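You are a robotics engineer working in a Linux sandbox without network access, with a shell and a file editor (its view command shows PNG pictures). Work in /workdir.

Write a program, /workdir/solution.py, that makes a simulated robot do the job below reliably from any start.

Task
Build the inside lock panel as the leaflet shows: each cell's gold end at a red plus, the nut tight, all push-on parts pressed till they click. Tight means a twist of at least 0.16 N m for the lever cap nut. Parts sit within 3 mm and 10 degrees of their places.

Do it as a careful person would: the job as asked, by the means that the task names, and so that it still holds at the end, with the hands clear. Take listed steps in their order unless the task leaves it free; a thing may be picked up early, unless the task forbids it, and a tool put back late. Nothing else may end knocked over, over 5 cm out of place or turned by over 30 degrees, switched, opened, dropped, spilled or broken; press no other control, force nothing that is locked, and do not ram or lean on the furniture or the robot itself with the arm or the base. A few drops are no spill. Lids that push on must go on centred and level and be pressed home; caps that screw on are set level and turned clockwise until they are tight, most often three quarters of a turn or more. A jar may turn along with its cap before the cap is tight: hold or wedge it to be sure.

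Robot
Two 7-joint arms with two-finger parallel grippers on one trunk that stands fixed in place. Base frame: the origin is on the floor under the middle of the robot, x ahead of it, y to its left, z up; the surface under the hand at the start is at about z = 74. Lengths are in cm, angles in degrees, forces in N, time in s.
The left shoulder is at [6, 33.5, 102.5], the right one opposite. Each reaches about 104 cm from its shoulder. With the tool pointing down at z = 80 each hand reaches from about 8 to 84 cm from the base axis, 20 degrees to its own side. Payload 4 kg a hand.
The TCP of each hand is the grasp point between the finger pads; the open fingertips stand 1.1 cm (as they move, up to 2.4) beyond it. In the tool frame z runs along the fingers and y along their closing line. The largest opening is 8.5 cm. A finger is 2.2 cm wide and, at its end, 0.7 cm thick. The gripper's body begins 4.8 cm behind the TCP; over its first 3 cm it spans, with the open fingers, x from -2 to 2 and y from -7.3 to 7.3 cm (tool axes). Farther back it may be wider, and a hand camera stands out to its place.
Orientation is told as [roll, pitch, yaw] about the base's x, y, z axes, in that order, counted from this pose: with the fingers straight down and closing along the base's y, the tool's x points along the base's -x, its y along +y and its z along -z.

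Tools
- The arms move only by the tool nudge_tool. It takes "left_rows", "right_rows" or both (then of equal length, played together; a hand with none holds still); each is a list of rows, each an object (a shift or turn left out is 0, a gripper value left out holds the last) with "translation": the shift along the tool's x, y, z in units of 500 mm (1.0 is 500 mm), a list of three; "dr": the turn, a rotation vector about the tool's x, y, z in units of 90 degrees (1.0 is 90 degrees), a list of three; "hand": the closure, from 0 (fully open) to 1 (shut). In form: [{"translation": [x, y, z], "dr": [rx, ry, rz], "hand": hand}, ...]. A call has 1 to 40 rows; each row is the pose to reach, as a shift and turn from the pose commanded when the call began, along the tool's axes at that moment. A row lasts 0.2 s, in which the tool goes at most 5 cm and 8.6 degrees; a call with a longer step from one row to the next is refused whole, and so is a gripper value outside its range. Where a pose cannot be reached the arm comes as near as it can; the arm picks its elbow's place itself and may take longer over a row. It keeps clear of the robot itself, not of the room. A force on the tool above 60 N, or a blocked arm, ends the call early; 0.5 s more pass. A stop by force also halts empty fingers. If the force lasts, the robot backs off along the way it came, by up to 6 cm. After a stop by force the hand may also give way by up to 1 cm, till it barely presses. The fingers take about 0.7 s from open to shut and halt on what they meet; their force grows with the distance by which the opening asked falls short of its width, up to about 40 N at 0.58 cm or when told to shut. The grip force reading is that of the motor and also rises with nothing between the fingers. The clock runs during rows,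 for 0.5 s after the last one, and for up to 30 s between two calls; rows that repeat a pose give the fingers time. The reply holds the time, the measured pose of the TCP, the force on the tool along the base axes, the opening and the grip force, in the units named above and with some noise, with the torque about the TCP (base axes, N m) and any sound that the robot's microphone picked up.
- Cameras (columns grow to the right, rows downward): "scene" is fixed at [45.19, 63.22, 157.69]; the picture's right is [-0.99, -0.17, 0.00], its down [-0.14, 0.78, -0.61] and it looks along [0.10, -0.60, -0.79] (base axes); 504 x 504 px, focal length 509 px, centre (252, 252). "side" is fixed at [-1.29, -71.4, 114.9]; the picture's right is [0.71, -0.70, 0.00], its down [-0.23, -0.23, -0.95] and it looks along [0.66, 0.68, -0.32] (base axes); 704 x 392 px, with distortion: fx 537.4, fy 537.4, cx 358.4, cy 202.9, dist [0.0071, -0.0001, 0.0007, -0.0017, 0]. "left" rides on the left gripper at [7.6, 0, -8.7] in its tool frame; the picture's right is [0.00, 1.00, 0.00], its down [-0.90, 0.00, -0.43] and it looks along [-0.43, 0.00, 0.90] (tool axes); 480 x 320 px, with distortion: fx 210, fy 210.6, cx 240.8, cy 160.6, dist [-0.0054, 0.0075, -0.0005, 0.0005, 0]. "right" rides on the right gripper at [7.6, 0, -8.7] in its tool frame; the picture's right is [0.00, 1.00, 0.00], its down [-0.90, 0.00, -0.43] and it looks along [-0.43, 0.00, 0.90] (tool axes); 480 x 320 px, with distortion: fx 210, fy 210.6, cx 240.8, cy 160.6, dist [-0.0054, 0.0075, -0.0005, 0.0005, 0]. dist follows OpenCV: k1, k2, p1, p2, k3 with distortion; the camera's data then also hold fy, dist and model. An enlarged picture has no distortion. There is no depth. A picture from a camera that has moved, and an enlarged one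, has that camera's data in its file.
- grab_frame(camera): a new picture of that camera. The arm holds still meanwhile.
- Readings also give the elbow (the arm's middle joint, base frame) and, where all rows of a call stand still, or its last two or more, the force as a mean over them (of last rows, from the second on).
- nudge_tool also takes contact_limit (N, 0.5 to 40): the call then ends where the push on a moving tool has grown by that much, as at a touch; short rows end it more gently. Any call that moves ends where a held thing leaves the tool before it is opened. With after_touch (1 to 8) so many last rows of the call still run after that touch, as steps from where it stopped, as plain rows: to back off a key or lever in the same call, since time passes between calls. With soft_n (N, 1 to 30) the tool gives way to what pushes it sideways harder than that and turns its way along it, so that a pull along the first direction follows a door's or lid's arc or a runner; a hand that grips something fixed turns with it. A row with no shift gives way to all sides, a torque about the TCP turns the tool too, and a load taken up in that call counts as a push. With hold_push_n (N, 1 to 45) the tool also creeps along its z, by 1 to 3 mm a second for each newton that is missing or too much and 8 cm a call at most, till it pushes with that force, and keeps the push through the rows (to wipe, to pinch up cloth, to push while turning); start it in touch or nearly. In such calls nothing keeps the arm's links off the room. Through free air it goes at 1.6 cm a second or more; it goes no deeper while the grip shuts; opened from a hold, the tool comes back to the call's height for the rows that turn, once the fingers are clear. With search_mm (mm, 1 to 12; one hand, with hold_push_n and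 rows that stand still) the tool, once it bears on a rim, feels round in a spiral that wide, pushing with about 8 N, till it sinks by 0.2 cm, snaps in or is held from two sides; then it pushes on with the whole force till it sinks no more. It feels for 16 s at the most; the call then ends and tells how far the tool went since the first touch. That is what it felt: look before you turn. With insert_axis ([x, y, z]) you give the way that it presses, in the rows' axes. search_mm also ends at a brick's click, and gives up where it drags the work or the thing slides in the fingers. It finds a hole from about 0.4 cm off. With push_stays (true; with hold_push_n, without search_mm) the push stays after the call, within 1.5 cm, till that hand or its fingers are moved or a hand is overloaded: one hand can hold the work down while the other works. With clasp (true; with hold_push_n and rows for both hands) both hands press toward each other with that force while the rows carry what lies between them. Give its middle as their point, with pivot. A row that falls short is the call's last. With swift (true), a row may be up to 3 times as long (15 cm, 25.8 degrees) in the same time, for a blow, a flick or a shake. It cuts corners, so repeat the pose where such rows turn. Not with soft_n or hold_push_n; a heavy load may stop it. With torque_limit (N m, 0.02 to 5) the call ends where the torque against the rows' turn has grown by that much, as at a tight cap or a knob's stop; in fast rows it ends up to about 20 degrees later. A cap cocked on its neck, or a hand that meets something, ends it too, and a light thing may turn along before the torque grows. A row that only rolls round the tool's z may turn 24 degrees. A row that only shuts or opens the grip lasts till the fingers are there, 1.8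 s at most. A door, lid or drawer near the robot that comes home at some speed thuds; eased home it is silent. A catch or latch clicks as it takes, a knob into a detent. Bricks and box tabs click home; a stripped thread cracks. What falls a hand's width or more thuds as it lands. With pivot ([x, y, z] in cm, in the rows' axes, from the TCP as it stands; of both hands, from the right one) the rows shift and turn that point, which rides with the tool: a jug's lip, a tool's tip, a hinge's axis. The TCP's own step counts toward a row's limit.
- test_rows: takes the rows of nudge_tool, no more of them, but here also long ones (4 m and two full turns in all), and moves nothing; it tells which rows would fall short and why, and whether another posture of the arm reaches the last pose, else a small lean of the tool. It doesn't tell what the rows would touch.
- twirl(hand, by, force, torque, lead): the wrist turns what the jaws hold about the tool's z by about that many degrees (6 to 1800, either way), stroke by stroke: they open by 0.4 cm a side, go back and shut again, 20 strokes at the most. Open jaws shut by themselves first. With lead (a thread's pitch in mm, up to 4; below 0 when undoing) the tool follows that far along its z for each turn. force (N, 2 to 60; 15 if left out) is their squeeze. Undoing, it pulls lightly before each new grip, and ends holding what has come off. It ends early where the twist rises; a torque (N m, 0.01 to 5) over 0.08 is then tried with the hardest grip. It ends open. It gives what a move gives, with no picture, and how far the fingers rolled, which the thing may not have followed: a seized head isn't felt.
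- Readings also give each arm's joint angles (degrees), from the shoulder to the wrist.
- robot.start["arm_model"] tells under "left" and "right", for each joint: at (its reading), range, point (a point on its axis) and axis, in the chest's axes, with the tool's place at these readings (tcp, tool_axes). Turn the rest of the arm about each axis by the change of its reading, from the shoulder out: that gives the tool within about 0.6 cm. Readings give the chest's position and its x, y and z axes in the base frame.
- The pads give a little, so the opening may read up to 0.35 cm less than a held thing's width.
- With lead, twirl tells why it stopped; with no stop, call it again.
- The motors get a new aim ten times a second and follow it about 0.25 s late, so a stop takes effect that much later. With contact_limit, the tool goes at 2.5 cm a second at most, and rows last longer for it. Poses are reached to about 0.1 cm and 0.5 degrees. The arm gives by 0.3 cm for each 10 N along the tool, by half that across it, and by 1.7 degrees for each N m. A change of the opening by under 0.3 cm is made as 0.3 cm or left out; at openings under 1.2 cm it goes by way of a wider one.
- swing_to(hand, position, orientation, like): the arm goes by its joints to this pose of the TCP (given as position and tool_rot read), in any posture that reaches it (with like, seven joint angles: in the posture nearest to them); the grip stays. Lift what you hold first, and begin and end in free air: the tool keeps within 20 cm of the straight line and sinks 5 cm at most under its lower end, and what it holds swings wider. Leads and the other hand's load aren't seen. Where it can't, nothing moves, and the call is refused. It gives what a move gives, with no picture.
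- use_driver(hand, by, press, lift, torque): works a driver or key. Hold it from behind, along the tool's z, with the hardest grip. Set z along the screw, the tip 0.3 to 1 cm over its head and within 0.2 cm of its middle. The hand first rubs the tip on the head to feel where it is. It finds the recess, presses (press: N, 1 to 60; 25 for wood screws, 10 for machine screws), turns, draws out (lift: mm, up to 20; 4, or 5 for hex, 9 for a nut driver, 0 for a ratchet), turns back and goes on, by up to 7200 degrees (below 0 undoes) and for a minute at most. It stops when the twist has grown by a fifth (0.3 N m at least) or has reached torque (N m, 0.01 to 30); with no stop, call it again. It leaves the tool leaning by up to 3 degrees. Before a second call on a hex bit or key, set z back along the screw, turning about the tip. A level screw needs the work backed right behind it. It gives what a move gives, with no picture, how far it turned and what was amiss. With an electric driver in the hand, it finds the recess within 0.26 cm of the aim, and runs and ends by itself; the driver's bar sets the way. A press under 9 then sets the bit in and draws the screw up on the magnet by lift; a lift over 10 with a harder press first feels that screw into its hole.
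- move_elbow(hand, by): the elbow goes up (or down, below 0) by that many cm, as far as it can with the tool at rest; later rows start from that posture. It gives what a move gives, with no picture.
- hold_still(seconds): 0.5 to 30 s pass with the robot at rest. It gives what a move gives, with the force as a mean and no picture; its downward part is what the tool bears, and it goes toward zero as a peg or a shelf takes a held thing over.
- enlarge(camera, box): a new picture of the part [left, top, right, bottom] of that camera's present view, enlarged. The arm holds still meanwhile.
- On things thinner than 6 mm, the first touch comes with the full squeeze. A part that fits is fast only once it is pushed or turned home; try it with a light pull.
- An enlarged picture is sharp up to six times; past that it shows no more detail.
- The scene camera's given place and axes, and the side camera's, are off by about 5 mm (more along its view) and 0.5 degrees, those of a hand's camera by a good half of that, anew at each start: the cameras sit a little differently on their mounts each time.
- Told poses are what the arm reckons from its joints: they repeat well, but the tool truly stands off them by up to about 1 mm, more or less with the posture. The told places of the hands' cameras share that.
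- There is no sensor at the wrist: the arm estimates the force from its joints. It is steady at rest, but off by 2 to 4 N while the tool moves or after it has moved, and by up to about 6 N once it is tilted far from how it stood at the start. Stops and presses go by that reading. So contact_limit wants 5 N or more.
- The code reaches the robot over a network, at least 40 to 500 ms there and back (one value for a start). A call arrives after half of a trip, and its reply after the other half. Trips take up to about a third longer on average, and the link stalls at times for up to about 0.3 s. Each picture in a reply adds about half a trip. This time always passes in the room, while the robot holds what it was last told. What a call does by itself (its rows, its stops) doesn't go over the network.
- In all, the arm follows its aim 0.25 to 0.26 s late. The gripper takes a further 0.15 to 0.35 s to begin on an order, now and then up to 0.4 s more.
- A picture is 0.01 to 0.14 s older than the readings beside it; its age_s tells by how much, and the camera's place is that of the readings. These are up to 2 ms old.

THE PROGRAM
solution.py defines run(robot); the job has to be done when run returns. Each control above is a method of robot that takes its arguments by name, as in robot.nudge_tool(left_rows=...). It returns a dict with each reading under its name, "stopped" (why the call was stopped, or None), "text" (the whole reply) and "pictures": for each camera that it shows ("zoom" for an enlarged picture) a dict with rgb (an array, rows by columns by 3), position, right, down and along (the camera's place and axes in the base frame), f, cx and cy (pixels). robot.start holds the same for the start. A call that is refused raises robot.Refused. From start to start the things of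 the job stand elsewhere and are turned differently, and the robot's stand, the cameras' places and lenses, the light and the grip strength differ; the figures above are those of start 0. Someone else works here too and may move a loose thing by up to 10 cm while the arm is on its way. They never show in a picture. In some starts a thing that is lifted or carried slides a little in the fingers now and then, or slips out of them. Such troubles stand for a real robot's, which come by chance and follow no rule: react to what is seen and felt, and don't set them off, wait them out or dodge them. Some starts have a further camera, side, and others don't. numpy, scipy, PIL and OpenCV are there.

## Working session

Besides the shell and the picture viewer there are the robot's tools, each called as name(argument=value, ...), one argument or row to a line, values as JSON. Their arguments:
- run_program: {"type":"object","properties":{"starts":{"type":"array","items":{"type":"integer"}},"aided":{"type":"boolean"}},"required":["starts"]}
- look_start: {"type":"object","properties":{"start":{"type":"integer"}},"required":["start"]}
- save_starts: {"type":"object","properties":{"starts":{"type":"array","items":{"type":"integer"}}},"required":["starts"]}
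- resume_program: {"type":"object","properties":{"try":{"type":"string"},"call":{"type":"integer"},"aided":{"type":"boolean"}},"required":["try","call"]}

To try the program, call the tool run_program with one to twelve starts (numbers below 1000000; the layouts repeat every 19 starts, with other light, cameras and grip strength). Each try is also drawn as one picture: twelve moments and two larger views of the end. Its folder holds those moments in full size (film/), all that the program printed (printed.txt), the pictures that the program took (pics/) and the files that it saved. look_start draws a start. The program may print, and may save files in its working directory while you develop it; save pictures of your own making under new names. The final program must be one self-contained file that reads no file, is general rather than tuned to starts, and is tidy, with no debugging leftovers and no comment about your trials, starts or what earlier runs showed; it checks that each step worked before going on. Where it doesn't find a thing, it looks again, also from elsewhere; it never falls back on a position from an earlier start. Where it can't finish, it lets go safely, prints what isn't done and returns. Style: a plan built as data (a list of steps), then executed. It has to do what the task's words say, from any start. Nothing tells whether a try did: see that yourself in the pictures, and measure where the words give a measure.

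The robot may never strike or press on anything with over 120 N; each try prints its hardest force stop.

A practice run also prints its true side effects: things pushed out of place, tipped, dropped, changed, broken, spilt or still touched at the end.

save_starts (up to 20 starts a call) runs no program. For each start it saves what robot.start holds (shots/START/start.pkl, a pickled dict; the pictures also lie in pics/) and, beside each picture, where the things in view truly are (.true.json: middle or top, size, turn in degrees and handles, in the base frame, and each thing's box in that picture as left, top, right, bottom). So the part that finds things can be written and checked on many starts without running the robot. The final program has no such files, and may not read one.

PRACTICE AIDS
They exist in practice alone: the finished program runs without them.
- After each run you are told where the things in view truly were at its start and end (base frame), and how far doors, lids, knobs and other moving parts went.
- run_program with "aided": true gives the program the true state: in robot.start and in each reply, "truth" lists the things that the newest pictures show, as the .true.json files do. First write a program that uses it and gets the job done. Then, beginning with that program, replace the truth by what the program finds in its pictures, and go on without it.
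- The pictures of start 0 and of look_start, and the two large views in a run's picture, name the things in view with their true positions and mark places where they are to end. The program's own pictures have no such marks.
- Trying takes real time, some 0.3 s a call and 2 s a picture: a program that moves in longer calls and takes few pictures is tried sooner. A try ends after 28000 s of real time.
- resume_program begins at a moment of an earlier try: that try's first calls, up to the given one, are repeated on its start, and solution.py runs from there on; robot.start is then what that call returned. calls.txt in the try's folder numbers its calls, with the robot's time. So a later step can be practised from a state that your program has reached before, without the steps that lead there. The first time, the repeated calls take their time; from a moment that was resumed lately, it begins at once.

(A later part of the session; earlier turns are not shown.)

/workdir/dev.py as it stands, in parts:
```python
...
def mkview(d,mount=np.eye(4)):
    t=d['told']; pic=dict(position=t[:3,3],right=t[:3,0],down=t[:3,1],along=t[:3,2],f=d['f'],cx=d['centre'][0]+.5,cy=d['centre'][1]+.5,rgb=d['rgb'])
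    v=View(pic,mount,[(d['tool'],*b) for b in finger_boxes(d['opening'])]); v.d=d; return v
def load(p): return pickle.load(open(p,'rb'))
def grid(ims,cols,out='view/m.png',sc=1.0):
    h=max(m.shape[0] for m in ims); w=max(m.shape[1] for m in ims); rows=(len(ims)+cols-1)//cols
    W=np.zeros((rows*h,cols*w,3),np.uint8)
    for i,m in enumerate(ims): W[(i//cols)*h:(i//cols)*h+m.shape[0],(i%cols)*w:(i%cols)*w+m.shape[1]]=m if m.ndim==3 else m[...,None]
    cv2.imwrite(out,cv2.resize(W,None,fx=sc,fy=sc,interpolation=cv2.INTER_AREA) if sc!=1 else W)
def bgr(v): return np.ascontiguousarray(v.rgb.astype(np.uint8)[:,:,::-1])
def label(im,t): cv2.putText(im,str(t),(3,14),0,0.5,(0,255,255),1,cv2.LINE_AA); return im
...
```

View /workdir/view/m.png

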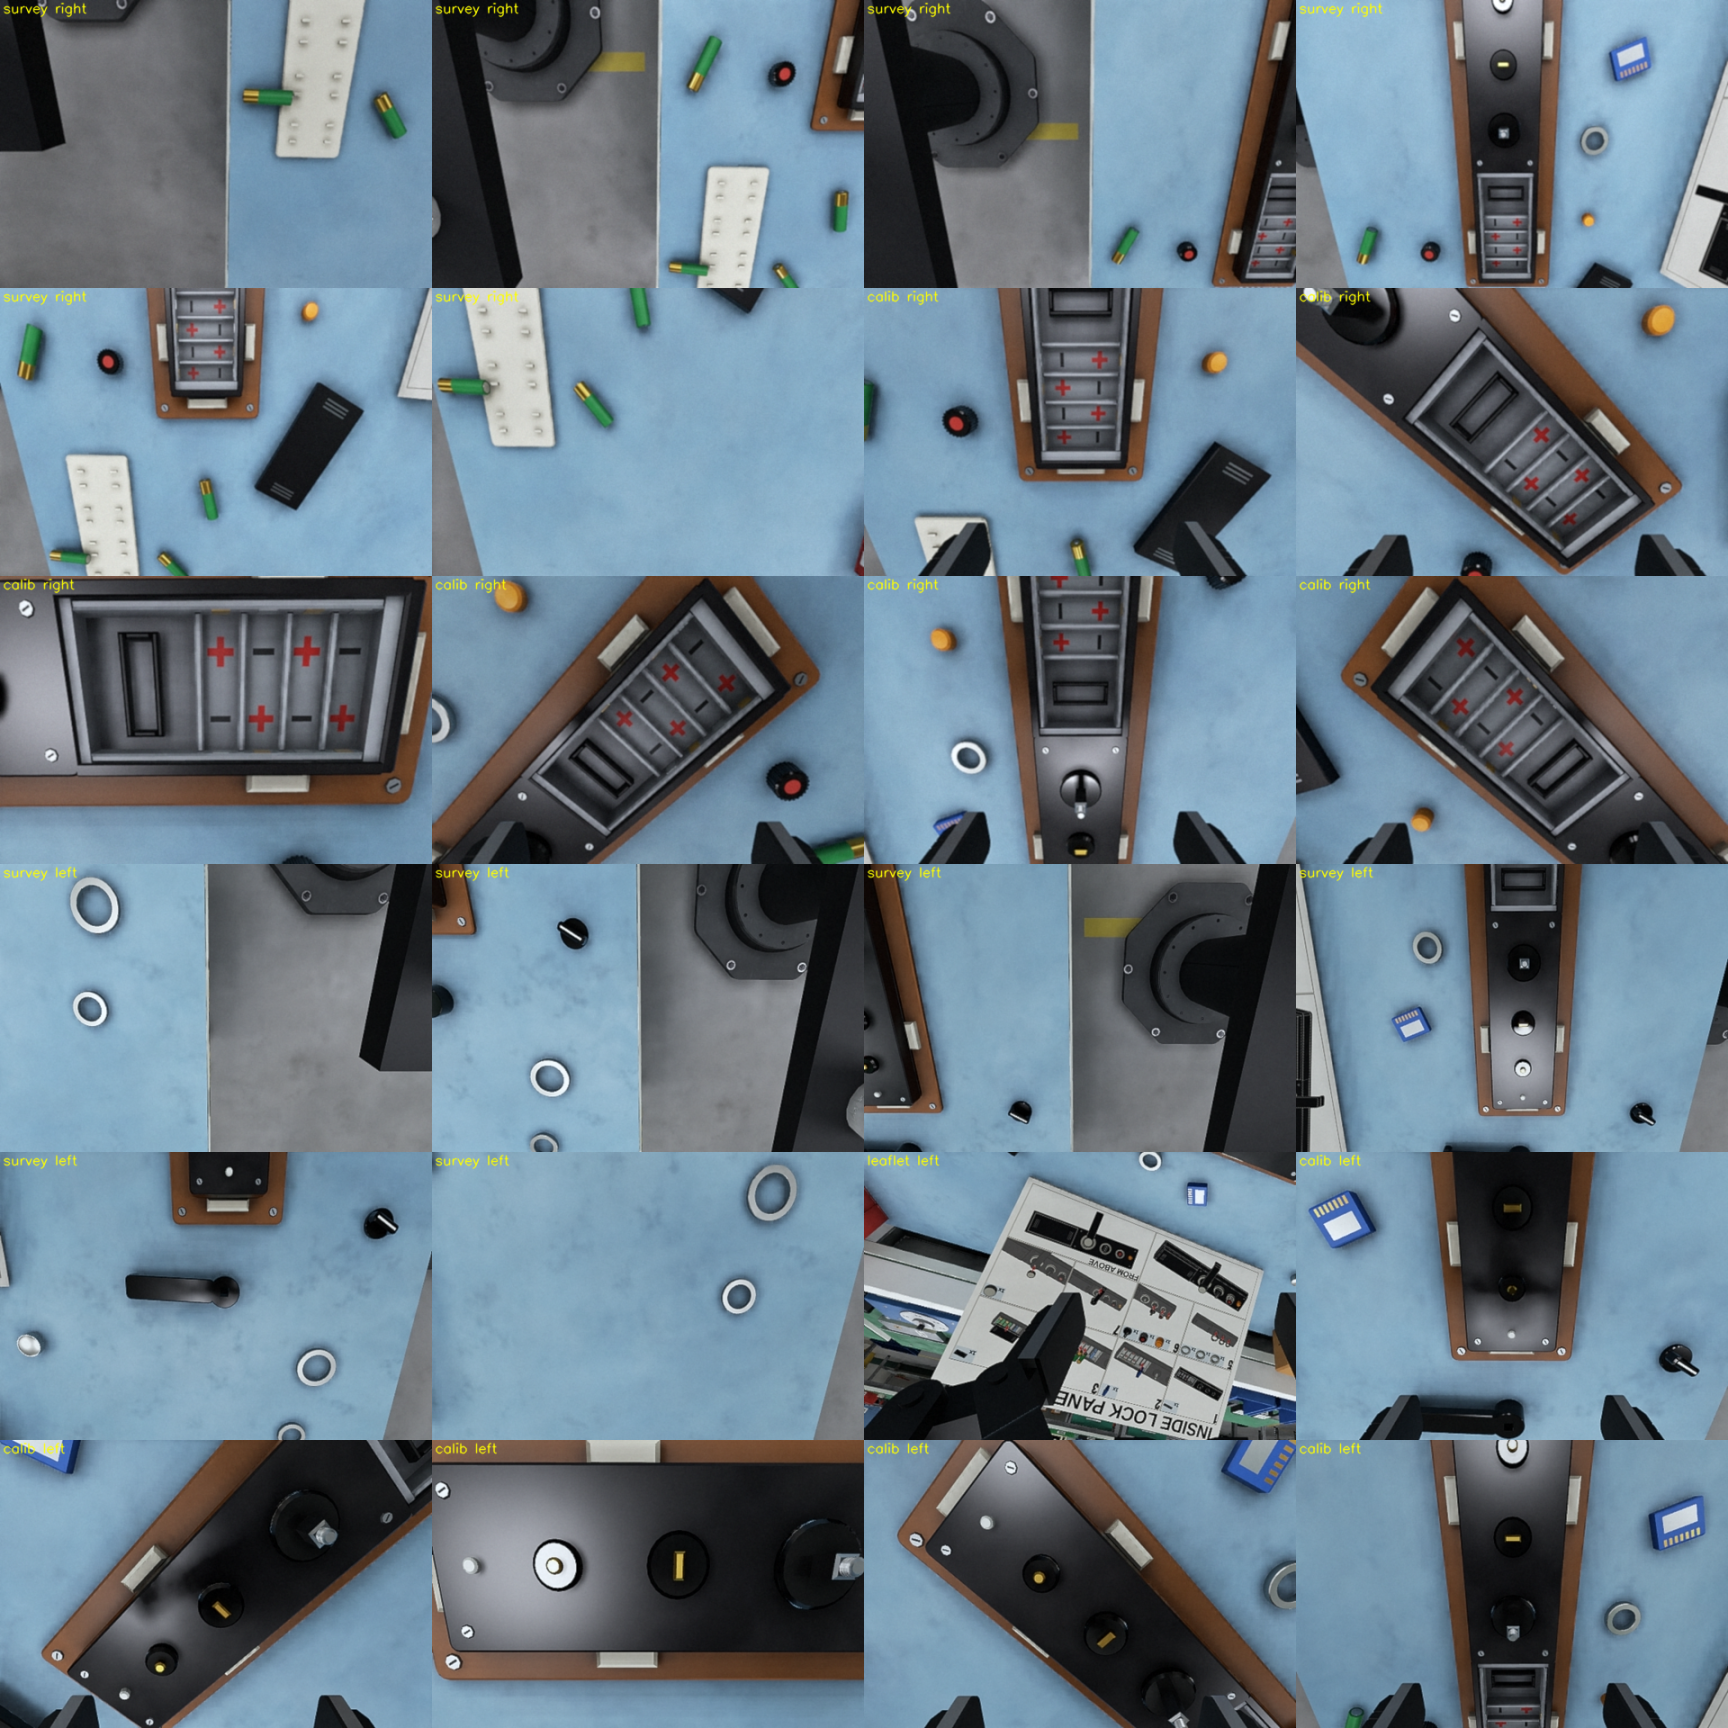

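```bash
cd /workdir; ls; ls src runs; cat src/a_geometry.py src/c_fit.py
```

```text
ba0.py
ba1.py
collect.py
dev.py
dims.py
lib0.py
lib1.py
mont.py
pics
runs
shots
show_truth.py
solution.py
src
start0
t_fit.py
tri.py
view
runs:
002_start0
003_start0
004_start0
005_start0
005_start1

src:
a_geometry.py
c_fit.py
d_arm.py
shapes0.py
"""Build the inside lock panel: radio module, cells, cover, trim rings, controls, lever and nut.

Lengths are in cm, angles in degrees, forces in N. A pose is a 4 x 4 matrix.
"""
from dataclasses import dataclass, field

import cv2
import numpy as np
from scipy.optimize import least_squares
from scipy.spatial.transform import Rotation

X, Y, Z = np.eye(3)


class Trouble(Exception):
    """A step did not work."""


# ---------------------------------------------------------------- geometry

def turn(axis, degrees):
    T = np.eye(4)
    T[:3, :3] = Rotation.from_rotvec(np.asarray(axis, float) * degrees, degrees=True).as_matrix()
    return T


def shift(x=0.0, y=0.0, z=0.0):
    T = np.eye(4)
    T[:3, 3] = x, y, z
    return T


def twist(v):
    """The pose of a shift v[:3] and a rotation vector v[3:]."""
    return shift(*v[:3]) @ turn(v[3:], 1.0)


def inverse(T):
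    out = np.eye(4)
    out[:3, :3] = T[:3, :3].T
    out[:3, 3] = -T[:3, :3].T @ T[:3, 3]
    return out


def apply(T, points):
    return np.asarray(points, float) @ T[:3, :3].T + T[:3, 3]


def rotvec(T):
    return Rotation.from_matrix(T[:3, :3]).as_rotvec(degrees=True)


def angle(a, b):
    return np.degrees(np.arctan2(np.linalg.norm(np.cross(a, b)), np.dot(a, b)))


def heading(v):
    return np.degrees(np.arctan2(v[1], v[0]))


def wrap(degrees):
    return (degrees + 180.0) % 360.0 - 180.0


def distance(A, B):
    return float(np.linalg.norm(A[:3, 3] - B[:3, 3]))


def circle(r, z, x=0.0, y=0.0, n=36):
    a = np.arange(n) * 2 * np.pi / n
    return np.stack([x + r * np.cos(a), y + r * np.sin(a), np.full(n, z)], 1)


def rectangle(half_x, half_y, z, x=0.0, y=0.0):
    return np.array([(x + i * half_x, y + j * half_y, z) for i, j in ((1, -1), (1, 1), (-1, 1), (-1, -1))])


def cross_mark(long, short, z, x, y):
    arm = np.array([(long, -short, 0.0), (long, short, 0.0), (short, short, 0.0)])
    return np.vstack([apply(shift(x, y, z) @ turn(Z, a), arm) for a in (0, 90, 180, 270)])


def lathe(*profile, x=0.0, y=0.0):
    """The corners of a round solid with the given (radius, height) profile."""
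    return np.vstack([circle(r, z, x, y) for r, z in profile])


def stack(*loops):
    return np.vstack(loops)


@dataclass
class Shape:
    """What a camera sees of a thing: outlines of convex solids, and flat anticlockwise marks."""
    solids: list = field(default_factory=list)
    marks: list = field(default_factory=list)


# ---------------------------------------------------------------- fitting shapes to pictures

class View:
    """An undistorted picture with its camera, and the boxes (pose, low, high) that hide things in it."""

    def __init__(self, picture, mount, blockers=()):
        axes = np.stack([picture["right"], picture["down"], picture["along"]], 1)
        self.told = shift(*picture["position"])
        self.told[:3, :3] = Rotation.from_matrix(axes).as_matrix()
        self.pose = self.told @ mount
        self.f = picture["f"]
        self.centre = np.array([picture["cx"], picture["cy"]]) - 0.5
        self.rgb = np.ascontiguousarray(picture["rgb"]).astype(np.float32)
        self.soft = cv2.GaussianBlur(self.rgb, (0, 0), 0.9)
        self.blockers = list(blockers)

    @property
    def eye(self):
        return self.pose[:3, 3]

    def project(self, points, pose=None):
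        local = apply(inverse(self.pose if pose is None else pose), points)
        return self.centre + self.f * local[..., :2] / np.maximum(local[..., 2:], 1e-3)

    def scale(self, point):
        """Pixels for each cm at this point."""
        return self.f / max(apply(inverse(self.pose), point)[2], 1e-3)

    def colours(self, uv):
        uv = np.asarray(uv, np.float32)
        return cv2.remap(self.soft, uv[..., 0], uv[..., 1], cv2.INTER_LINEAR, borderMode=cv2.BORDER_REPLICATE)

    def shows(self, points, border=3):
        uv = self.project(points)
        seen = np.all((uv >= border) & (uv < np.array(self.rgb.shape[1::-1]) - border - 1), axis=-1)
        for T, low, high in self.blockers:
            eye = apply(inverse(T), self.eye)
            ray = apply(inverse(T), points) - eye
            ray[np.abs(ray) < 1e-9] = 1e-9
            a, b = (np.asarray(low) - eye) / ray, (np.asarray(high) - eye) / ray
            enter, leave = np.minimum(a, b).max(-1), np.maximum(a, b).min(-1)
            seen &= (enter > leave) | (enter > 1.0) | (leave < 0.0)
        return seen


def along_loop(loop, step):
    """Evenly spaced points on a closed polygon, and its direction at them."""
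    edges = np.roll(loop, -1, 0) - loop
    lengths = np.linalg.norm(edges, axis=1) + 1e-9
    ends = np.cumsum(lengths)
    n = max(8, int(ends[-1] / step))
    s = (np.arange(n) + 0.5) * ends[-1] / n
    i = np.searchsorted(ends, s)
    directions = edges[i] / lengths[i, None]
    return loop[i] + directions * (s - ends[i] + lengths[i])[:, None], directions


def edges_of(shape, T, view):
    """The shape's visible edge points: in its own frame, in the picture, and their normals there."""
    step = 5.0 / view.scale(T[:3, 3])
    eye = apply(inverse(T), view.eye)
    hulls, samples = [], []
    for solid in shape.solids:
        uv = view.project(apply(T, solid)).astype(np.float32)
        order = cv2.convexHull(uv, returnPoints=False).ravel()
        hulls.append(uv[order])
        samples.append(along_loop(solid[order], step))
    for i, (points, directions) in enumerate(samples):
        uv = view.project(apply(T, points))
        outer = np.ones(len(points), bool)
        for hull in hulls[:i] + hulls[i + 1:]:
            side = np.roll(hull, -1, 0) - hull
            to = uv[:, None] - hull
            outer &= np.any(side[:, 0] * to[..., 1] - side[:, 1] * to[..., 0] < 0, axis=1)
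        samples[i] = points[outer], directions[outer]
    for mark in shape.marks:
        if angle(np.cross(mark, np.roll(mark, -1, 0)).sum(0), eye - mark[0]) < 80:
            samples.append(along_loop(mark, step))
    points = np.vstack([np.zeros((0, 3))] + [p for p, _ in samples])
    directions = np.vstack([np.zeros((0, 3))] + [d for _, d in samples])
    seen = view.shows(apply(T, points))
    points, directions = points[seen], directions[seen]
    uv = view.project(apply(T, points))
    tangent = view.project(apply(T, points + 0.01 * directions)) - uv
    tangent /= np.linalg.norm(tangent, axis=1, keepdims=True) + 1e-12
    return points, uv, tangent[:, ::-1] * (1, -1)


def match_edges(shape, T, view, reach):
    """For each edge point, the picture's best edge within `reach` pixels along the normal."""
    points, uv, normals = edges_of(shape, T, view)
    if not len(points):
        return points, uv, normals, np.zeros(0), np.zeros(0)
    s = np.arange(-reach - 1.5, reach + 1.6, 0.5)
    profile = view.colours(uv[:, None] + s[:, None] * normals[:, None])
    slope = np.linalg.norm(profile[:, 4:] - profile[:, :-4], axis=2) / 2
    s = s[2:-2]
    peak = (slope[:, 1:-1] >= slope[:, :-2]) & (slope[:, 1:-1] > slope[:, 2:])
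    worth = peak * np.sqrt(slope[:, 1:-1]) * np.exp(-0.5 * (s[1:-1] / (0.8 * reach)) ** 2)
    i, rows = worth.argmax(1) + 1, np.arange(len(points))
    before, top, after = slope[rows, i - 1], slope[rows, i], slope[rows, i + 1]
    offset = s[i] + 0.25 * np.clip((before - after) / np.minimum(before - 2 * top + after, -1e-6), -1, 1)
    weight = peak[rows, i - 1] * np.clip((top - 2.5) / 8.0, 0.0, 1.0)
    return points, uv + offset[:, None] * normals, normals, weight, offset


def agreement(shape, T, views):
    """The share of the shape's visible edge that the pictures confirm."""
    good = []
    for view in views:
        *_, weight, offset = match_edges(shape, T, view, 3.0)
        good.append((weight > 0.2) & (np.abs(offset) < max(1.2, 0.03 * view.scale(T[:3, 3]))))
    good = np.concatenate(good)
    return float(good.sum() / max(len(good), 25))


def refine(shape, T, views, spread, frame=None, reaches=(7, 5, 3.5, 2.5, 2.5)):
    """Fit the pose to the pictures' edges. `spread` is the doubt in the six freedoms of `frame`."""
    frame = shift(*T[:3, 3]) if frame is None else frame
    spread = np.asarray(spread, float)
    free = np.flatnonzero(spread)
    local, v = inverse(frame) @ T, np.zeros(6)
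    for reach in reaches:
        now = frame @ twist(v) @ local
        normal_matrix = np.diag(1.0 / spread[free] ** 2)
        gradient = -v[free] / spread[free] ** 2
        for view in views:
            points, found, normals, weight, offset = match_edges(shape, now, view, reach)
            base = view.project(apply(now, points))
            moved = [view.project(apply(frame @ twist(v + 0.01 * np.eye(6)[k]) @ local, points)) for k in free]
            J = np.stack([((m - base) * normals).sum(1) / 0.01 for m in moved], 1)
            weight = weight / (1.0 + (offset / (0.45 * reach)) ** 2) ** 2 / 4.0
            normal_matrix += J.T @ (J * weight[:, None])
            gradient += J.T @ (weight * offset)
        v[free] += np.linalg.solve(normal_matrix, gradient)
    return frame @ twist(v) @ local


def edge_maps(view, shrink):
    """Edge strength for twelve directions, in a shrunken picture."""
    small = cv2.resize(view.soft, None, fx=1 / shrink, fy=1 / shrink, interpolation=cv2.INTER_AREA)
    gx, gy = cv2.Sobel(small, -1, 1, 0) / 8, cv2.Sobel(small, -1, 0, 1) / 8
    size = np.sqrt((gx ** 2 + gy ** 2).sum(2)) + 1e-6
    maps = []
    for a in np.arange(12) * np.pi / 12:
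        across = np.linalg.norm(gx * np.cos(a) + gy * np.sin(a), axis=2)
        maps.append((across / size) ** 6 * size / (size + 10.0))
    return np.array(maps)


def search(shape, guesses, view, span, axes=(X, Y)):
    """Slide each guess by up to `span` along two axes; the poses, best first."""
    shrink = 2
    maps = edge_maps(view, shrink)
    r = int(np.ceil(span * view.scale(guesses[0][:3, 3]) / shrink))
    maps = np.pad(maps, ((0, 0), (r + 1, r + 1), (r + 1, r + 1)))
    results = []
    for T in guesses:
        points, uv, normals = edges_of(shape, T, view)
        if len(points) < 12:
            continue
        bins = np.round(np.arctan2(normals[:, 1], normals[:, 0]) * 12 / np.pi).astype(int) % 12
        spots = np.round((uv + 0.5) / shrink - 0.5).astype(int) + 1
        score = sum(maps[b, y:y + 2 * r + 1, x:x + 2 * r + 1] for b, (x, y) in zip(bins, spots))
        row, col = np.unravel_index(score.argmax(), score.shape)
        middle = apply(T, points.mean(0))
        J = np.stack([view.project(middle + a * 0.1) - view.project(middle) for a in axes], 1) / 0.1
        step = np.linalg.solve(J, shrink * np.array([col - r, row - r])) @ np.array(axes)
        results.append((score.max() / (len(points) + 20), shift(*step) @ T))
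    return [T for _, T in sorted(results, key=lambda result: -result[0])]
```

```bash
cd /workdir; cat src/d_arm.py; cat src/shapes0.py; cat dev.py; cat collect.py
```

```text
# ---------------------------------------------------------------- the arms

DOWN = turn(Y, 180)
LENS = np.array([7.6, 0.0, -8.7])
CAMERA = shift(*LENS) @ turn(Y, -25.5) @ turn(Z, 90)
FULL_OPENING = 8.5


def tip_length(opening):
    """How far the fingertips stand beyond the TCP."""
    return float(np.interp(opening, (0, 1.5, 3, 4.5, 6, 7.25, 8.5), (2.39, 2.41, 2.34, 2.16, 1.88, 1.54, 1.09)))


def finger_boxes(opening):
    """Boxes (low, high) in the tool frame that enclose the fingers and their links."""
    tip, gap = tip_length(opening), opening / 2
    right = [((-1.15, gap - 0.03, tip - 3.9), (1.15, gap + 0.8, tip + 0.05)),
             ((-0.85, gap + 0.6, tip - 3.9), (0.85, gap + 1.55, tip - 0.5)),
             ((-2.0, min(gap, 2.0), -9.0), (2.0, 7.3, tip - 3.6))]
    return right + [((lo[0], -hi[1], lo[2]), (hi[0], -lo[1], hi[2])) for lo, hi in right]


def lean_and_yaw(T):
    """Split a tool's orientation into a lean (rotation vector) after a yaw from pointing down."""
    axis = np.cross(-Z, T[:3, 2])
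    lean = axis / max(np.linalg.norm(axis), 1e-9) * angle(-Z, T[:3, 2])
    return lean, heading((turn(-lean, 1.0) @ T @ DOWN)[:3, 0])


def tool_pose(position, yaw, lean=(0.0, 0.0, 0.0)):
    return shift(*position) @ turn(lean, 1.0) @ turn(Z, yaw) @ DOWN


class Link:
    """The robot, and its newest readings."""

    def __init__(self, robot):
        self.robot, self.readings, self.sounds = robot, robot.start, []

    def call(self, control, **arguments):
        try:
            reply = getattr(self.robot, control)(**arguments)
        except self.robot.Refused as refusal:
            raise Trouble(f"{control} was refused: {refusal}") from None
        if "time_s" in reply:
            self.readings = reply
        self.sounds += [line for line in reply["text"].splitlines() if line.startswith("sound")]
        return reply


class Arm:
    def __init__(self, link, name):
        self.link, self.name = link, name
        self.side = 1 if name == "left" else -1
        start = link.robot.start
        model = start["arm_model"][name]
        shoulder, elbow, wrist = (np.array(model["point"][i]) for i in (1, 3, 5))
        self.shoulder = np.array(start["chest position"]) + shoulder @ np.array(start["chest axes"])
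        self.upper, self.fore = np.linalg.norm(elbow - shoulder), np.linalg.norm(wrist - elbow)
        self.hand = np.linalg.norm(model["tcp"] - wrist)
        self.mount = np.eye(4)

    def reading(self, what):
        return self.link.readings[f"{self.name}_{what}"]

    @property
    def pose(self):
        roll, pitch, yaw = self.reading("tool_rot")
        return shift(*self.reading("position")) @ turn(Z, yaw) @ turn(Y, pitch) @ turn(X, roll) @ DOWN

    @property
    def opening(self):
        return self.reading("grip_width")

    def posture(self, T):
        """With the elbow up: spare reach, the wrist's bend, and its roll from the middle of its range."""
        z = T[:3, 2]
        line = T[:3, 3] - self.hand * z - self.shoulder
        span = np.linalg.norm(line)
        line /= span
        up = Z - line[2] * line
        ahead = min((span ** 2 + self.upper ** 2 - self.fore ** 2) / (2 * span), self.upper)
        forearm = (span - ahead) * line - np.sqrt(self.upper ** 2 - ahead ** 2) * up / np.linalg.norm(up)
        spare = min(self.upper + self.fore - span, span - 27.0)
        return spare, angle(forearm, z), -heading(forearm @ T[:3, :3])

    def ease(self, T):
        """How well the arm can take this pose: above 0 it can, and 1 is at ease."""
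        spare, bend, roll = self.posture(T)
        return min((spare - 1.0) / 5.0, (111.0 - bend) / 12.0, (bend - 15.0) / 15.0, (160.0 - abs(roll)) / 30.0, 1.0)

    def path(self, goal, step):
        """Poses on the straight line to the goal, turning the way that keeps the wrist within its range."""
        start = self.pose
        (lean0, yaw0), (lean1, yaw1) = lean_and_yaw(start), lean_and_yaw(goal)

        def poses(swing):
            turning = abs(swing) + np.linalg.norm(lean1 - lean0)
            n = max(1, int(np.ceil(max(distance(start, goal) / step, turning / 7.5))))
            return [tool_pose(start[:3, 3] + t * (goal - start)[:3, 3], yaw0 + t * swing, lean0 + t * (lean1 - lean0))
                    for t in np.arange(1, n + 1) / n]

        def strain(way):
            rolls = np.unwrap([self.posture(T)[2] for T in [start] + way], period=360)
            return abs(self.side * self.reading("joint angles")[6] + rolls[-1] - rolls[0])

        swing = wrap(yaw1 - yaw0)
        direct = poses(swing)
        if abs(swing) < 5 and distance(start, goal) < 8 or strain(direct) < 170:
            return direct
        return min((direct, poses(swing - 360), poses(swing + 360)), key=strain)

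    def rows(self, poses):
        steps = [inverse(self.pose) @ T for T in poses]
        return [{"translation": (S[:3, 3] / 50).tolist(), "dr": (rotvec(S) / 90).tolist()} for S in steps]

    def nudge(self, rows, **options):
        return self.link.call("nudge_tool", **{f"{self.name}_rows": rows}, **options)

    def move(self, goal, step=4.0, **options):
        """Go straight to the goal; tells why the move was stopped, or None."""
        poses = self.path(goal, step)
        while poses:
            batch, poses = poses[:22], poses[22:]
            stopped = self.nudge(self.rows(batch + batch[-1:] * (not poses)), **options)["stopped"]
            if stopped:
                return stopped
        return None

    def grip(self, opening):
        self.nudge([{"hand": float(np.clip(1 - opening / FULL_OPENING, 0, 1))}] * 2)

    def picture(self, box):
        picture = self.link.call("enlarge", camera=self.name, box=[int(v) for v in box])["pictures"]["zoom"]
        return View(picture, self.mount, [(self.pose, *b) for b in finger_boxes(self.opening)])

    def look(self, points, margin=0.8):
        """An enlarged picture that shows these points with a margin round them."""
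        full = self.link.robot.start["pictures"][self.name]
        local = apply(inverse(self.pose @ CAMERA), np.atleast_2d(points))
        uv = np.array([full["cx"], full["cy"]]) + full["f"] * local[:, :2] / np.maximum(local[:, 2:], 1.0)
        frame = np.array(full["rgb"].shape[1::-1], float)
        need = np.ptp(uv, axis=0) + 2 * margin * full["f"] / max(local[:, 2].min(), 1.0)
        size = frame * np.clip((need / frame).max(), 1 / 6, 1)
        corner = np.clip((uv.min(0) + uv.max(0) - size) / 2, 0, frame - size)
        return self.picture(np.round([*corner, *(corner + size)]))


def ring_shape(outer, inner):
    return Shape(marks=[circle(outer - 0.05, 0.8), circle(inner + 0.05, 0.8)])
UPRIGHT = turn(X, 90)
SHAPES = dict(
 large=ring_shape(2.35,1.68), med=ring_shape(1.85,1.28), small=ring_shape(1.5,0.98),
 nut=Shape(marks=[circle(1.26,1.35)]),
 lens=Shape([lathe((0.7,0),(0.7,1.1),(0.55,1.3))],[circle(0.55,1.3)]),
 button=Shape([lathe((1.11,0),(1.11,1.45),(0.95,1.6))],[circle(0.5,1.61)]),
 turn=Shape([lathe((1.35,0),(1.35,0.62),(1.28,0.7)),stack(rectangle(1.38,0.25,0.7),rectangle(1.2,0.45,0.7),rectangle(1.38,0.25,1.95),rectangle(1.2,0.45,1.95),rectangle(1.22,0.3,2.1))],[rectangle(1.1,0.09,2.11)]),
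 lever=Shape([lathe((1.6,0),(1.6,2.35)),stack(rectangle(4.4,1.2,1.6,x=-5.8),rectangle(4.4,1.2,2.35,x=-5.8)),stack(rectangle(0.5,1.2,0,x=-9.7),rectangle(0.5,1.2,1.6,x=-9.7))],[rectangle(0.43,0.43,2.4)]),
 cover=Shape([stack(rectangle(2.9,6.38,0),rectangle(2.9,6.38,1.2),rectangle(2.8,6.28,1.3))],[rectangle(1.3,0.07,1.3,y=s*y) for s in(1,-1) for y in(4.7,5.1,5.5)]),
 module=Shape([stack(rectangle(1.58,0.38,0),rectangle(1.7,0.5,0.12),rectangle(1.7,0.5,2.74),rectangle(1.64,0.44,2.8))],
    [apply(UPRIGHT,rectangle(1.2,0.6,0.5,y=1.8))]+[apply(UPRIGHT,rectangle(0.1,0.25,0.5,x=0.4*k,y=0.45)) for k in range(-3,4)]),
 cell=Shape([apply(turn(Y,90),lathe((0.66,-2.5),(0.71,-2.45),(0.71,2.38),(0.66,2.43)))]),
)
import pickle,glob,os,time,sys
for _f in sorted(glob.glob('/workdir/src/[a-z]_*.py')): exec(compile(open(_f).read(),_f,'exec'))
def mkview(d,mount=np.eye(4)):
    t=d['told']; pic=dict(position=t[:3,3],right=t[:3,0],down=t[:3,1],along=t[:3,2],f=d['f'],cx=d['centre'][0]+.5,cy=d['centre'][1]+.5,rgb=d['rgb'])
    v=View(pic,mount,[(d['tool'],*b) for b in finger_boxes(d['opening'])]); v.d=d; return v
def load(p): return pickle.load(open(p,'rb'))
def grid(ims,cols,out='view/m.png',sc=1.0):
    h=max(m.shape[0] for m in ims); w=max(m.shape[1] for m in ims); rows=(len(ims)+cols-1)//cols
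    W=np.zeros((rows*h,cols*w,3),np.uint8)
    for i,m in enumerate(ims): W[(i//cols)*h:(i//cols)*h+m.shape[0],(i%cols)*w:(i%cols)*w+m.shape[1]]=m if m.ndim==3 else m[...,None]
    cv2.imwrite(out,cv2.resize(W,None,fx=sc,fy=sc,interpolation=cv2.INTER_AREA) if sc!=1 else W)
def bgr(v): return np.ascontiguousarray(v.rgb.astype(np.uint8)[:,:,::-1])
def label(im,t): cv2.putText(im,str(t),(3,14),0,0.5,(0,255,255),1,cv2.LINE_AA); return im
def draw(view,shape,T,im=None):
    im=bgr(view) if im is None else im
    p,f,n,w,o=match_edges(shape,T,view,3.0); uv=view.project(apply(T,p))
    for q,ww,oo in zip(uv,w,o): cv2.circle(im,tuple(np.round(q*8).astype(int)),7,(0,255,0) if ww>.2 and abs(oo)<1.5 else (0,0,255),-1,cv2.LINE_AA,3)
    return im
import pickle
def run(robot):
    link=Link(robot); L,R=Arm(link,'left'),Arm(link,'right'); out={'views':[]}
    def keep(tag,arm,v,**kw):
        out['views'].append(dict(tag=tag,arm=arm.name,told=v.told,f=v.f,centre=v.centre,rgb=v.rgb.astype(np.uint8),tool=arm.pose,opening=arm.opening,joints=arm.reading('joint angles'),**kw))
        for t in link.readings.get('truth',[]): truth[(t['name'],tuple(t['centre']))]=t
    truth={(t['name'],tuple(t['centre'])):t for t in robot.start['truth']}
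    def go(arm,T):
        s=arm.move(T); e=distance(arm.pose,T)
        sp,b,r=arm.posture(arm.pose); j=arm.reading('joint angles')
        print(arm.name,np.round(T[:3,3],1),'err',round(e,2),np.round(np.linalg.norm(rotvec(inverse(arm.pose)@T)),1),'model',round(sp,1),round(b),round(r*arm.side),'j',j,s or '')
    park=lambda a: go(a,tool_pose((32,a.side*52,104),a.side*110))
    def up(a):
        if a.pose[2,3]<94: go(a,shift(z=94-a.pose[2,3])@a.pose)
    for a in (L,R): go(a,shift(z=max(0,104-a.pose[2,3]))@a.pose)
    park(L)
    pan=next(t for t in truth.values() if t['name'].startswith('inside'))['centre']
    for a,ys in ((R,(0,-20,-40)),(L,(-4,16,34))):
        for x,yy in ((36,ys[::-1]),(60,ys)):
            for y in yy:
                go(a,tool_pose((x,y+a.side*7.6,103),a.side*90)); keep('survey',a,a.picture([100,0,380,187]))
        if a is L:
            go(a,tool_pose((pan[0]-2,pan[1]+4,101),20,(0,-25,0))); keep('leaflet',a,a.look([[pan[0]+22,pan[1]+y,z] for y in(-22,24) for z in(75,98)]))
        tgt=np.array([pan[0],pan[1]+(8 if a is L else -9),77])
        for yaw,off,h in ((90,0,19),(135,20,17),(180,0,19),(225,20,17),(270,0,19),(315,20,17)):
            best=None
            for lean in (0,10,20,30):
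                d=tgt[:2]-a.shoulder[:2]; d/=np.linalg.norm(d)
                T=tool_pose((0,0,0),a.side*yaw,np.array([d[1],-d[0],0])*lean)
                e=tgt+h*np.array([-np.tan(np.radians(off))*np.cos(np.radians(a.side*yaw)),-np.tan(np.radians(off))*np.sin(np.radians(a.side*yaw)),1])
                T=shift(*(e-apply(T,LENS)))@T
                if a.ease(T)>0.1 and apply(inverse(T@CAMERA),tgt)[1]>-0.62*apply(inverse(T@CAMERA),tgt)[2]: best=T; break
            if best is None: print('no view',yaw); continue
            go(a,best); keep('calib',a,a.look([tgt+(x,y,0) for x in(-3.5,3.5) for y in(-8,8)],0.2))
        up(a)
        for key,t in sorted(truth.items(),key=lambda k:k[0][1][1]):
            c=np.array(t['centre'])
            if t['name'] in('cell rest','inside panel shell','panel leaflet') or (c[1]>0)!=(a is L): continue
            opts=[]
            for yaw in range(0,360,60):
              for lean in (0,15,25):
                d=c[:2]-a.shoulder[:2]; d/=np.linalg.norm(d)
                T=tool_pose(c,yaw+t['yaw'],np.array([d[1],-d[0],0])*lean)@shift(z=-10)
                if a.ease(T)>0.1 and (T@shift(*LENS))[0,3]<pan[0]+20: opts.append((lean,abs(wrap(yaw+t['yaw']-lean_and_yaw(a.pose)[1])),len(opts),T))
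            if not opts: print('no look',t); continue
            T=min(opts)[3]; go(a,T)
            r=max(t['size'])/2; keep('part',a,a.look([c+(x,y,0) for x in(-r,r) for y in(-r,r)],1.0),thing=t)
            if t['name']=='battery cell':
                go(a,T@shift(x=-7)); keep('part2',a,a.look([c+(x,y,0) for x in(-r,r) for y in(-r,r)],1.0),thing=t)
        up(a)
        if a is R:
            T=a.pose@shift(0.3,0.2,1)
            for i in range(5): a.move(T); print('corr',np.round((inverse(T)@a.pose)[:3,3],3),np.round(rotvec(inverse(T)@a.pose),2))
        go(a,shift(z=max(0,103-a.pose[2,3]))@a.pose); park(a)
    out['truth']=list(truth.values()); out['start']={k:v for k,v in robot.start.items() if k!='pictures'}
    pickle.dump(out,open('data.pkl','wb'))
```

View /workdir/start0/pics/000_scene.png

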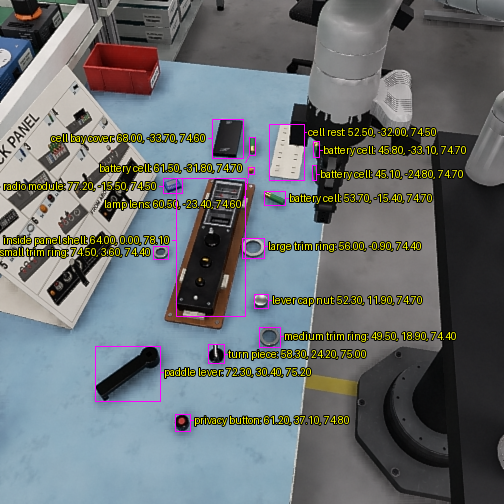

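```bash
cd /workdir; cat show_truth.py; python3 - <<'E'
from dev import *
d=load('runs/005_start0/data.pkl')
for t in d['truth']: print({k:t[k] for k in t if k not in('box',)})
vs=[mkview(v) for v in d['views'] if v['tag'] in('survey','leaflet','calib')]
grid([label(bgr(v),v.d['tag']+v.d['arm']) for v in vs],5,sc=0.7)
E
```

```text
import json,pickle,glob
for s in range(19):
    d=pickle.load(open(f'shots/{s}/start.pkl','rb'))
    th={}
    for f in glob.glob(f'shots/{s}/pics/*.true.json'):
        for t in json.load(open(f))['things']:
            th[(t['name'],tuple(t['centre']))]=t
    print('---',s,list(d['pictures']),d['left_position'],d['right_position'],d['chest position'])
    print('; '.join(f"{k[0].replace('battery ','').replace(' trim ring','')} {k[1][0]},{k[1][1]},{k[1][2]} y{t['yaw']:.0f}"+(f" t{t['tilt']}" if t['tilt'] else '') for k,t in sorted(th.items())))
{'name': 'large trim ring', 'centre': [56.0, -0.9, 74.4], 'size': [4.7, 4.7, 0.8], 'yaw': 81.0, 'tilt': 0, 'foot_top_z': [74.0, 74.8]}
{'name': 'medium trim ring', 'centre': [49.5, 18.9, 74.4], 'size': [3.7, 3.7, 0.8], 'yaw': 29.0, 'tilt': 0, 'foot_top_z': [74.0, 74.8]}
{'name': 'small trim ring', 'centre': [74.5, 3.6, 74.4], 'size': [3.0, 3.0, 0.8], 'yaw': -90.0, 'tilt': 0, 'foot_top_z': [74.0, 74.8]}
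{'name': 'paddle lever', 'centre': [72.3, 30.4, 75.2], 'size': [3.2, 11.9, 2.4], 'yaw': 141.0, 'tilt': 0, 'foot_top_z': [74.0, 76.4]}
{'name': 'battery cell', 'centre': [53.7, -15.4, 74.7], 'size': [1.4, 5.0, 1.4], 'yaw': -114.0, 'tilt': 0, 'foot_top_z': [74.0, 75.4]}
{'name': 'battery cell', 'centre': [45.1, -24.8, 74.7], 'size': [1.4, 5.0, 1.4], 'yaw': 12.0, 'tilt': 0, 'foot_top_z': [74.0, 75.4]}
{'name': 'battery cell', 'centre': [45.8, -33.1, 74.7], 'size': [1.4, 5.0, 1.4], 'yaw': -165.0, 'tilt': 0, 'foot_top_z': [74.0, 75.4]}
{'name': 'battery cell', 'centre': [61.5, -31.8, 74.7], 'size': [1.4, 5.0, 1.4], 'yaw': 9.0, 'tilt': 0, 'foot_top_z': [74.0, 75.4]}
{'name': 'lever cap nut', 'centre': [52.3, 11.9, 74.7], 'size': [2.6, 2.6, 1.4], 'yaw': 144.0, 'tilt': 0, 'foot_top_z': [74.0, 75.4]}
{'name': 'turn piece', 'centre': [58.3, 24.2, 75.0], 'size': [2.8, 2.8, 2.1], 'yaw': -163.0, 'tilt': 0, 'foot_top_z': [74.0, 76.1]}
{'name': 'privacy button', 'centre': [61.2, 37.1, 74.8], 'size': [2.3, 2.3, 1.6], 'yaw': 13.0, 'tilt': 0, 'foot_top_z': [74.0, 75.6]}
{'name': 'lamp lens', 'centre': [60.5, -23.4, 74.6], 'size': [1.4, 1.4, 1.3], 'yaw': 117.0, 'tilt': 0, 'foot_top_z': [74.0, 75.3]}
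{'name': 'radio module', 'centre': [77.2, -15.5, 74.5], 'size': [1.0, 3.4, 2.8], 'yaw': 127.0, 'tilt': 90, 'foot_top_z': [74.0, 75.0]}
{'name': 'cell bay cover', 'centre': [68.0, -33.7, 74.6], 'size': [12.8, 5.8, 1.3], 'yaw': 93.0, 'tilt': 0, 'foot_top_z': [74.0, 75.3]}
{'name': 'cell rest', 'centre': [52.5, -32.0, 74.5], 'size': [19.0, 7.0, 1.0], 'yaw': -90.0, 'tilt': 0, 'foot_top_z': [74.0, 75.0]}
{'name': 'inside panel shell', 'centre': [64.0, 0.0, 78.1], 'size': [33.5, 7.0, 6.6], 'yaw': -90.0, 'tilt': 0, 'foot_top_z': [74.8, 81.4]}
{'name': 'panel leaflet', 'centre': [93.2, 2.0, 87.3], 'size': [42.0, 19.3, 26.5], 'yaw': -95.0, 'tilt': 0, 'foot_top_z': [74.0, 100.5]}
```

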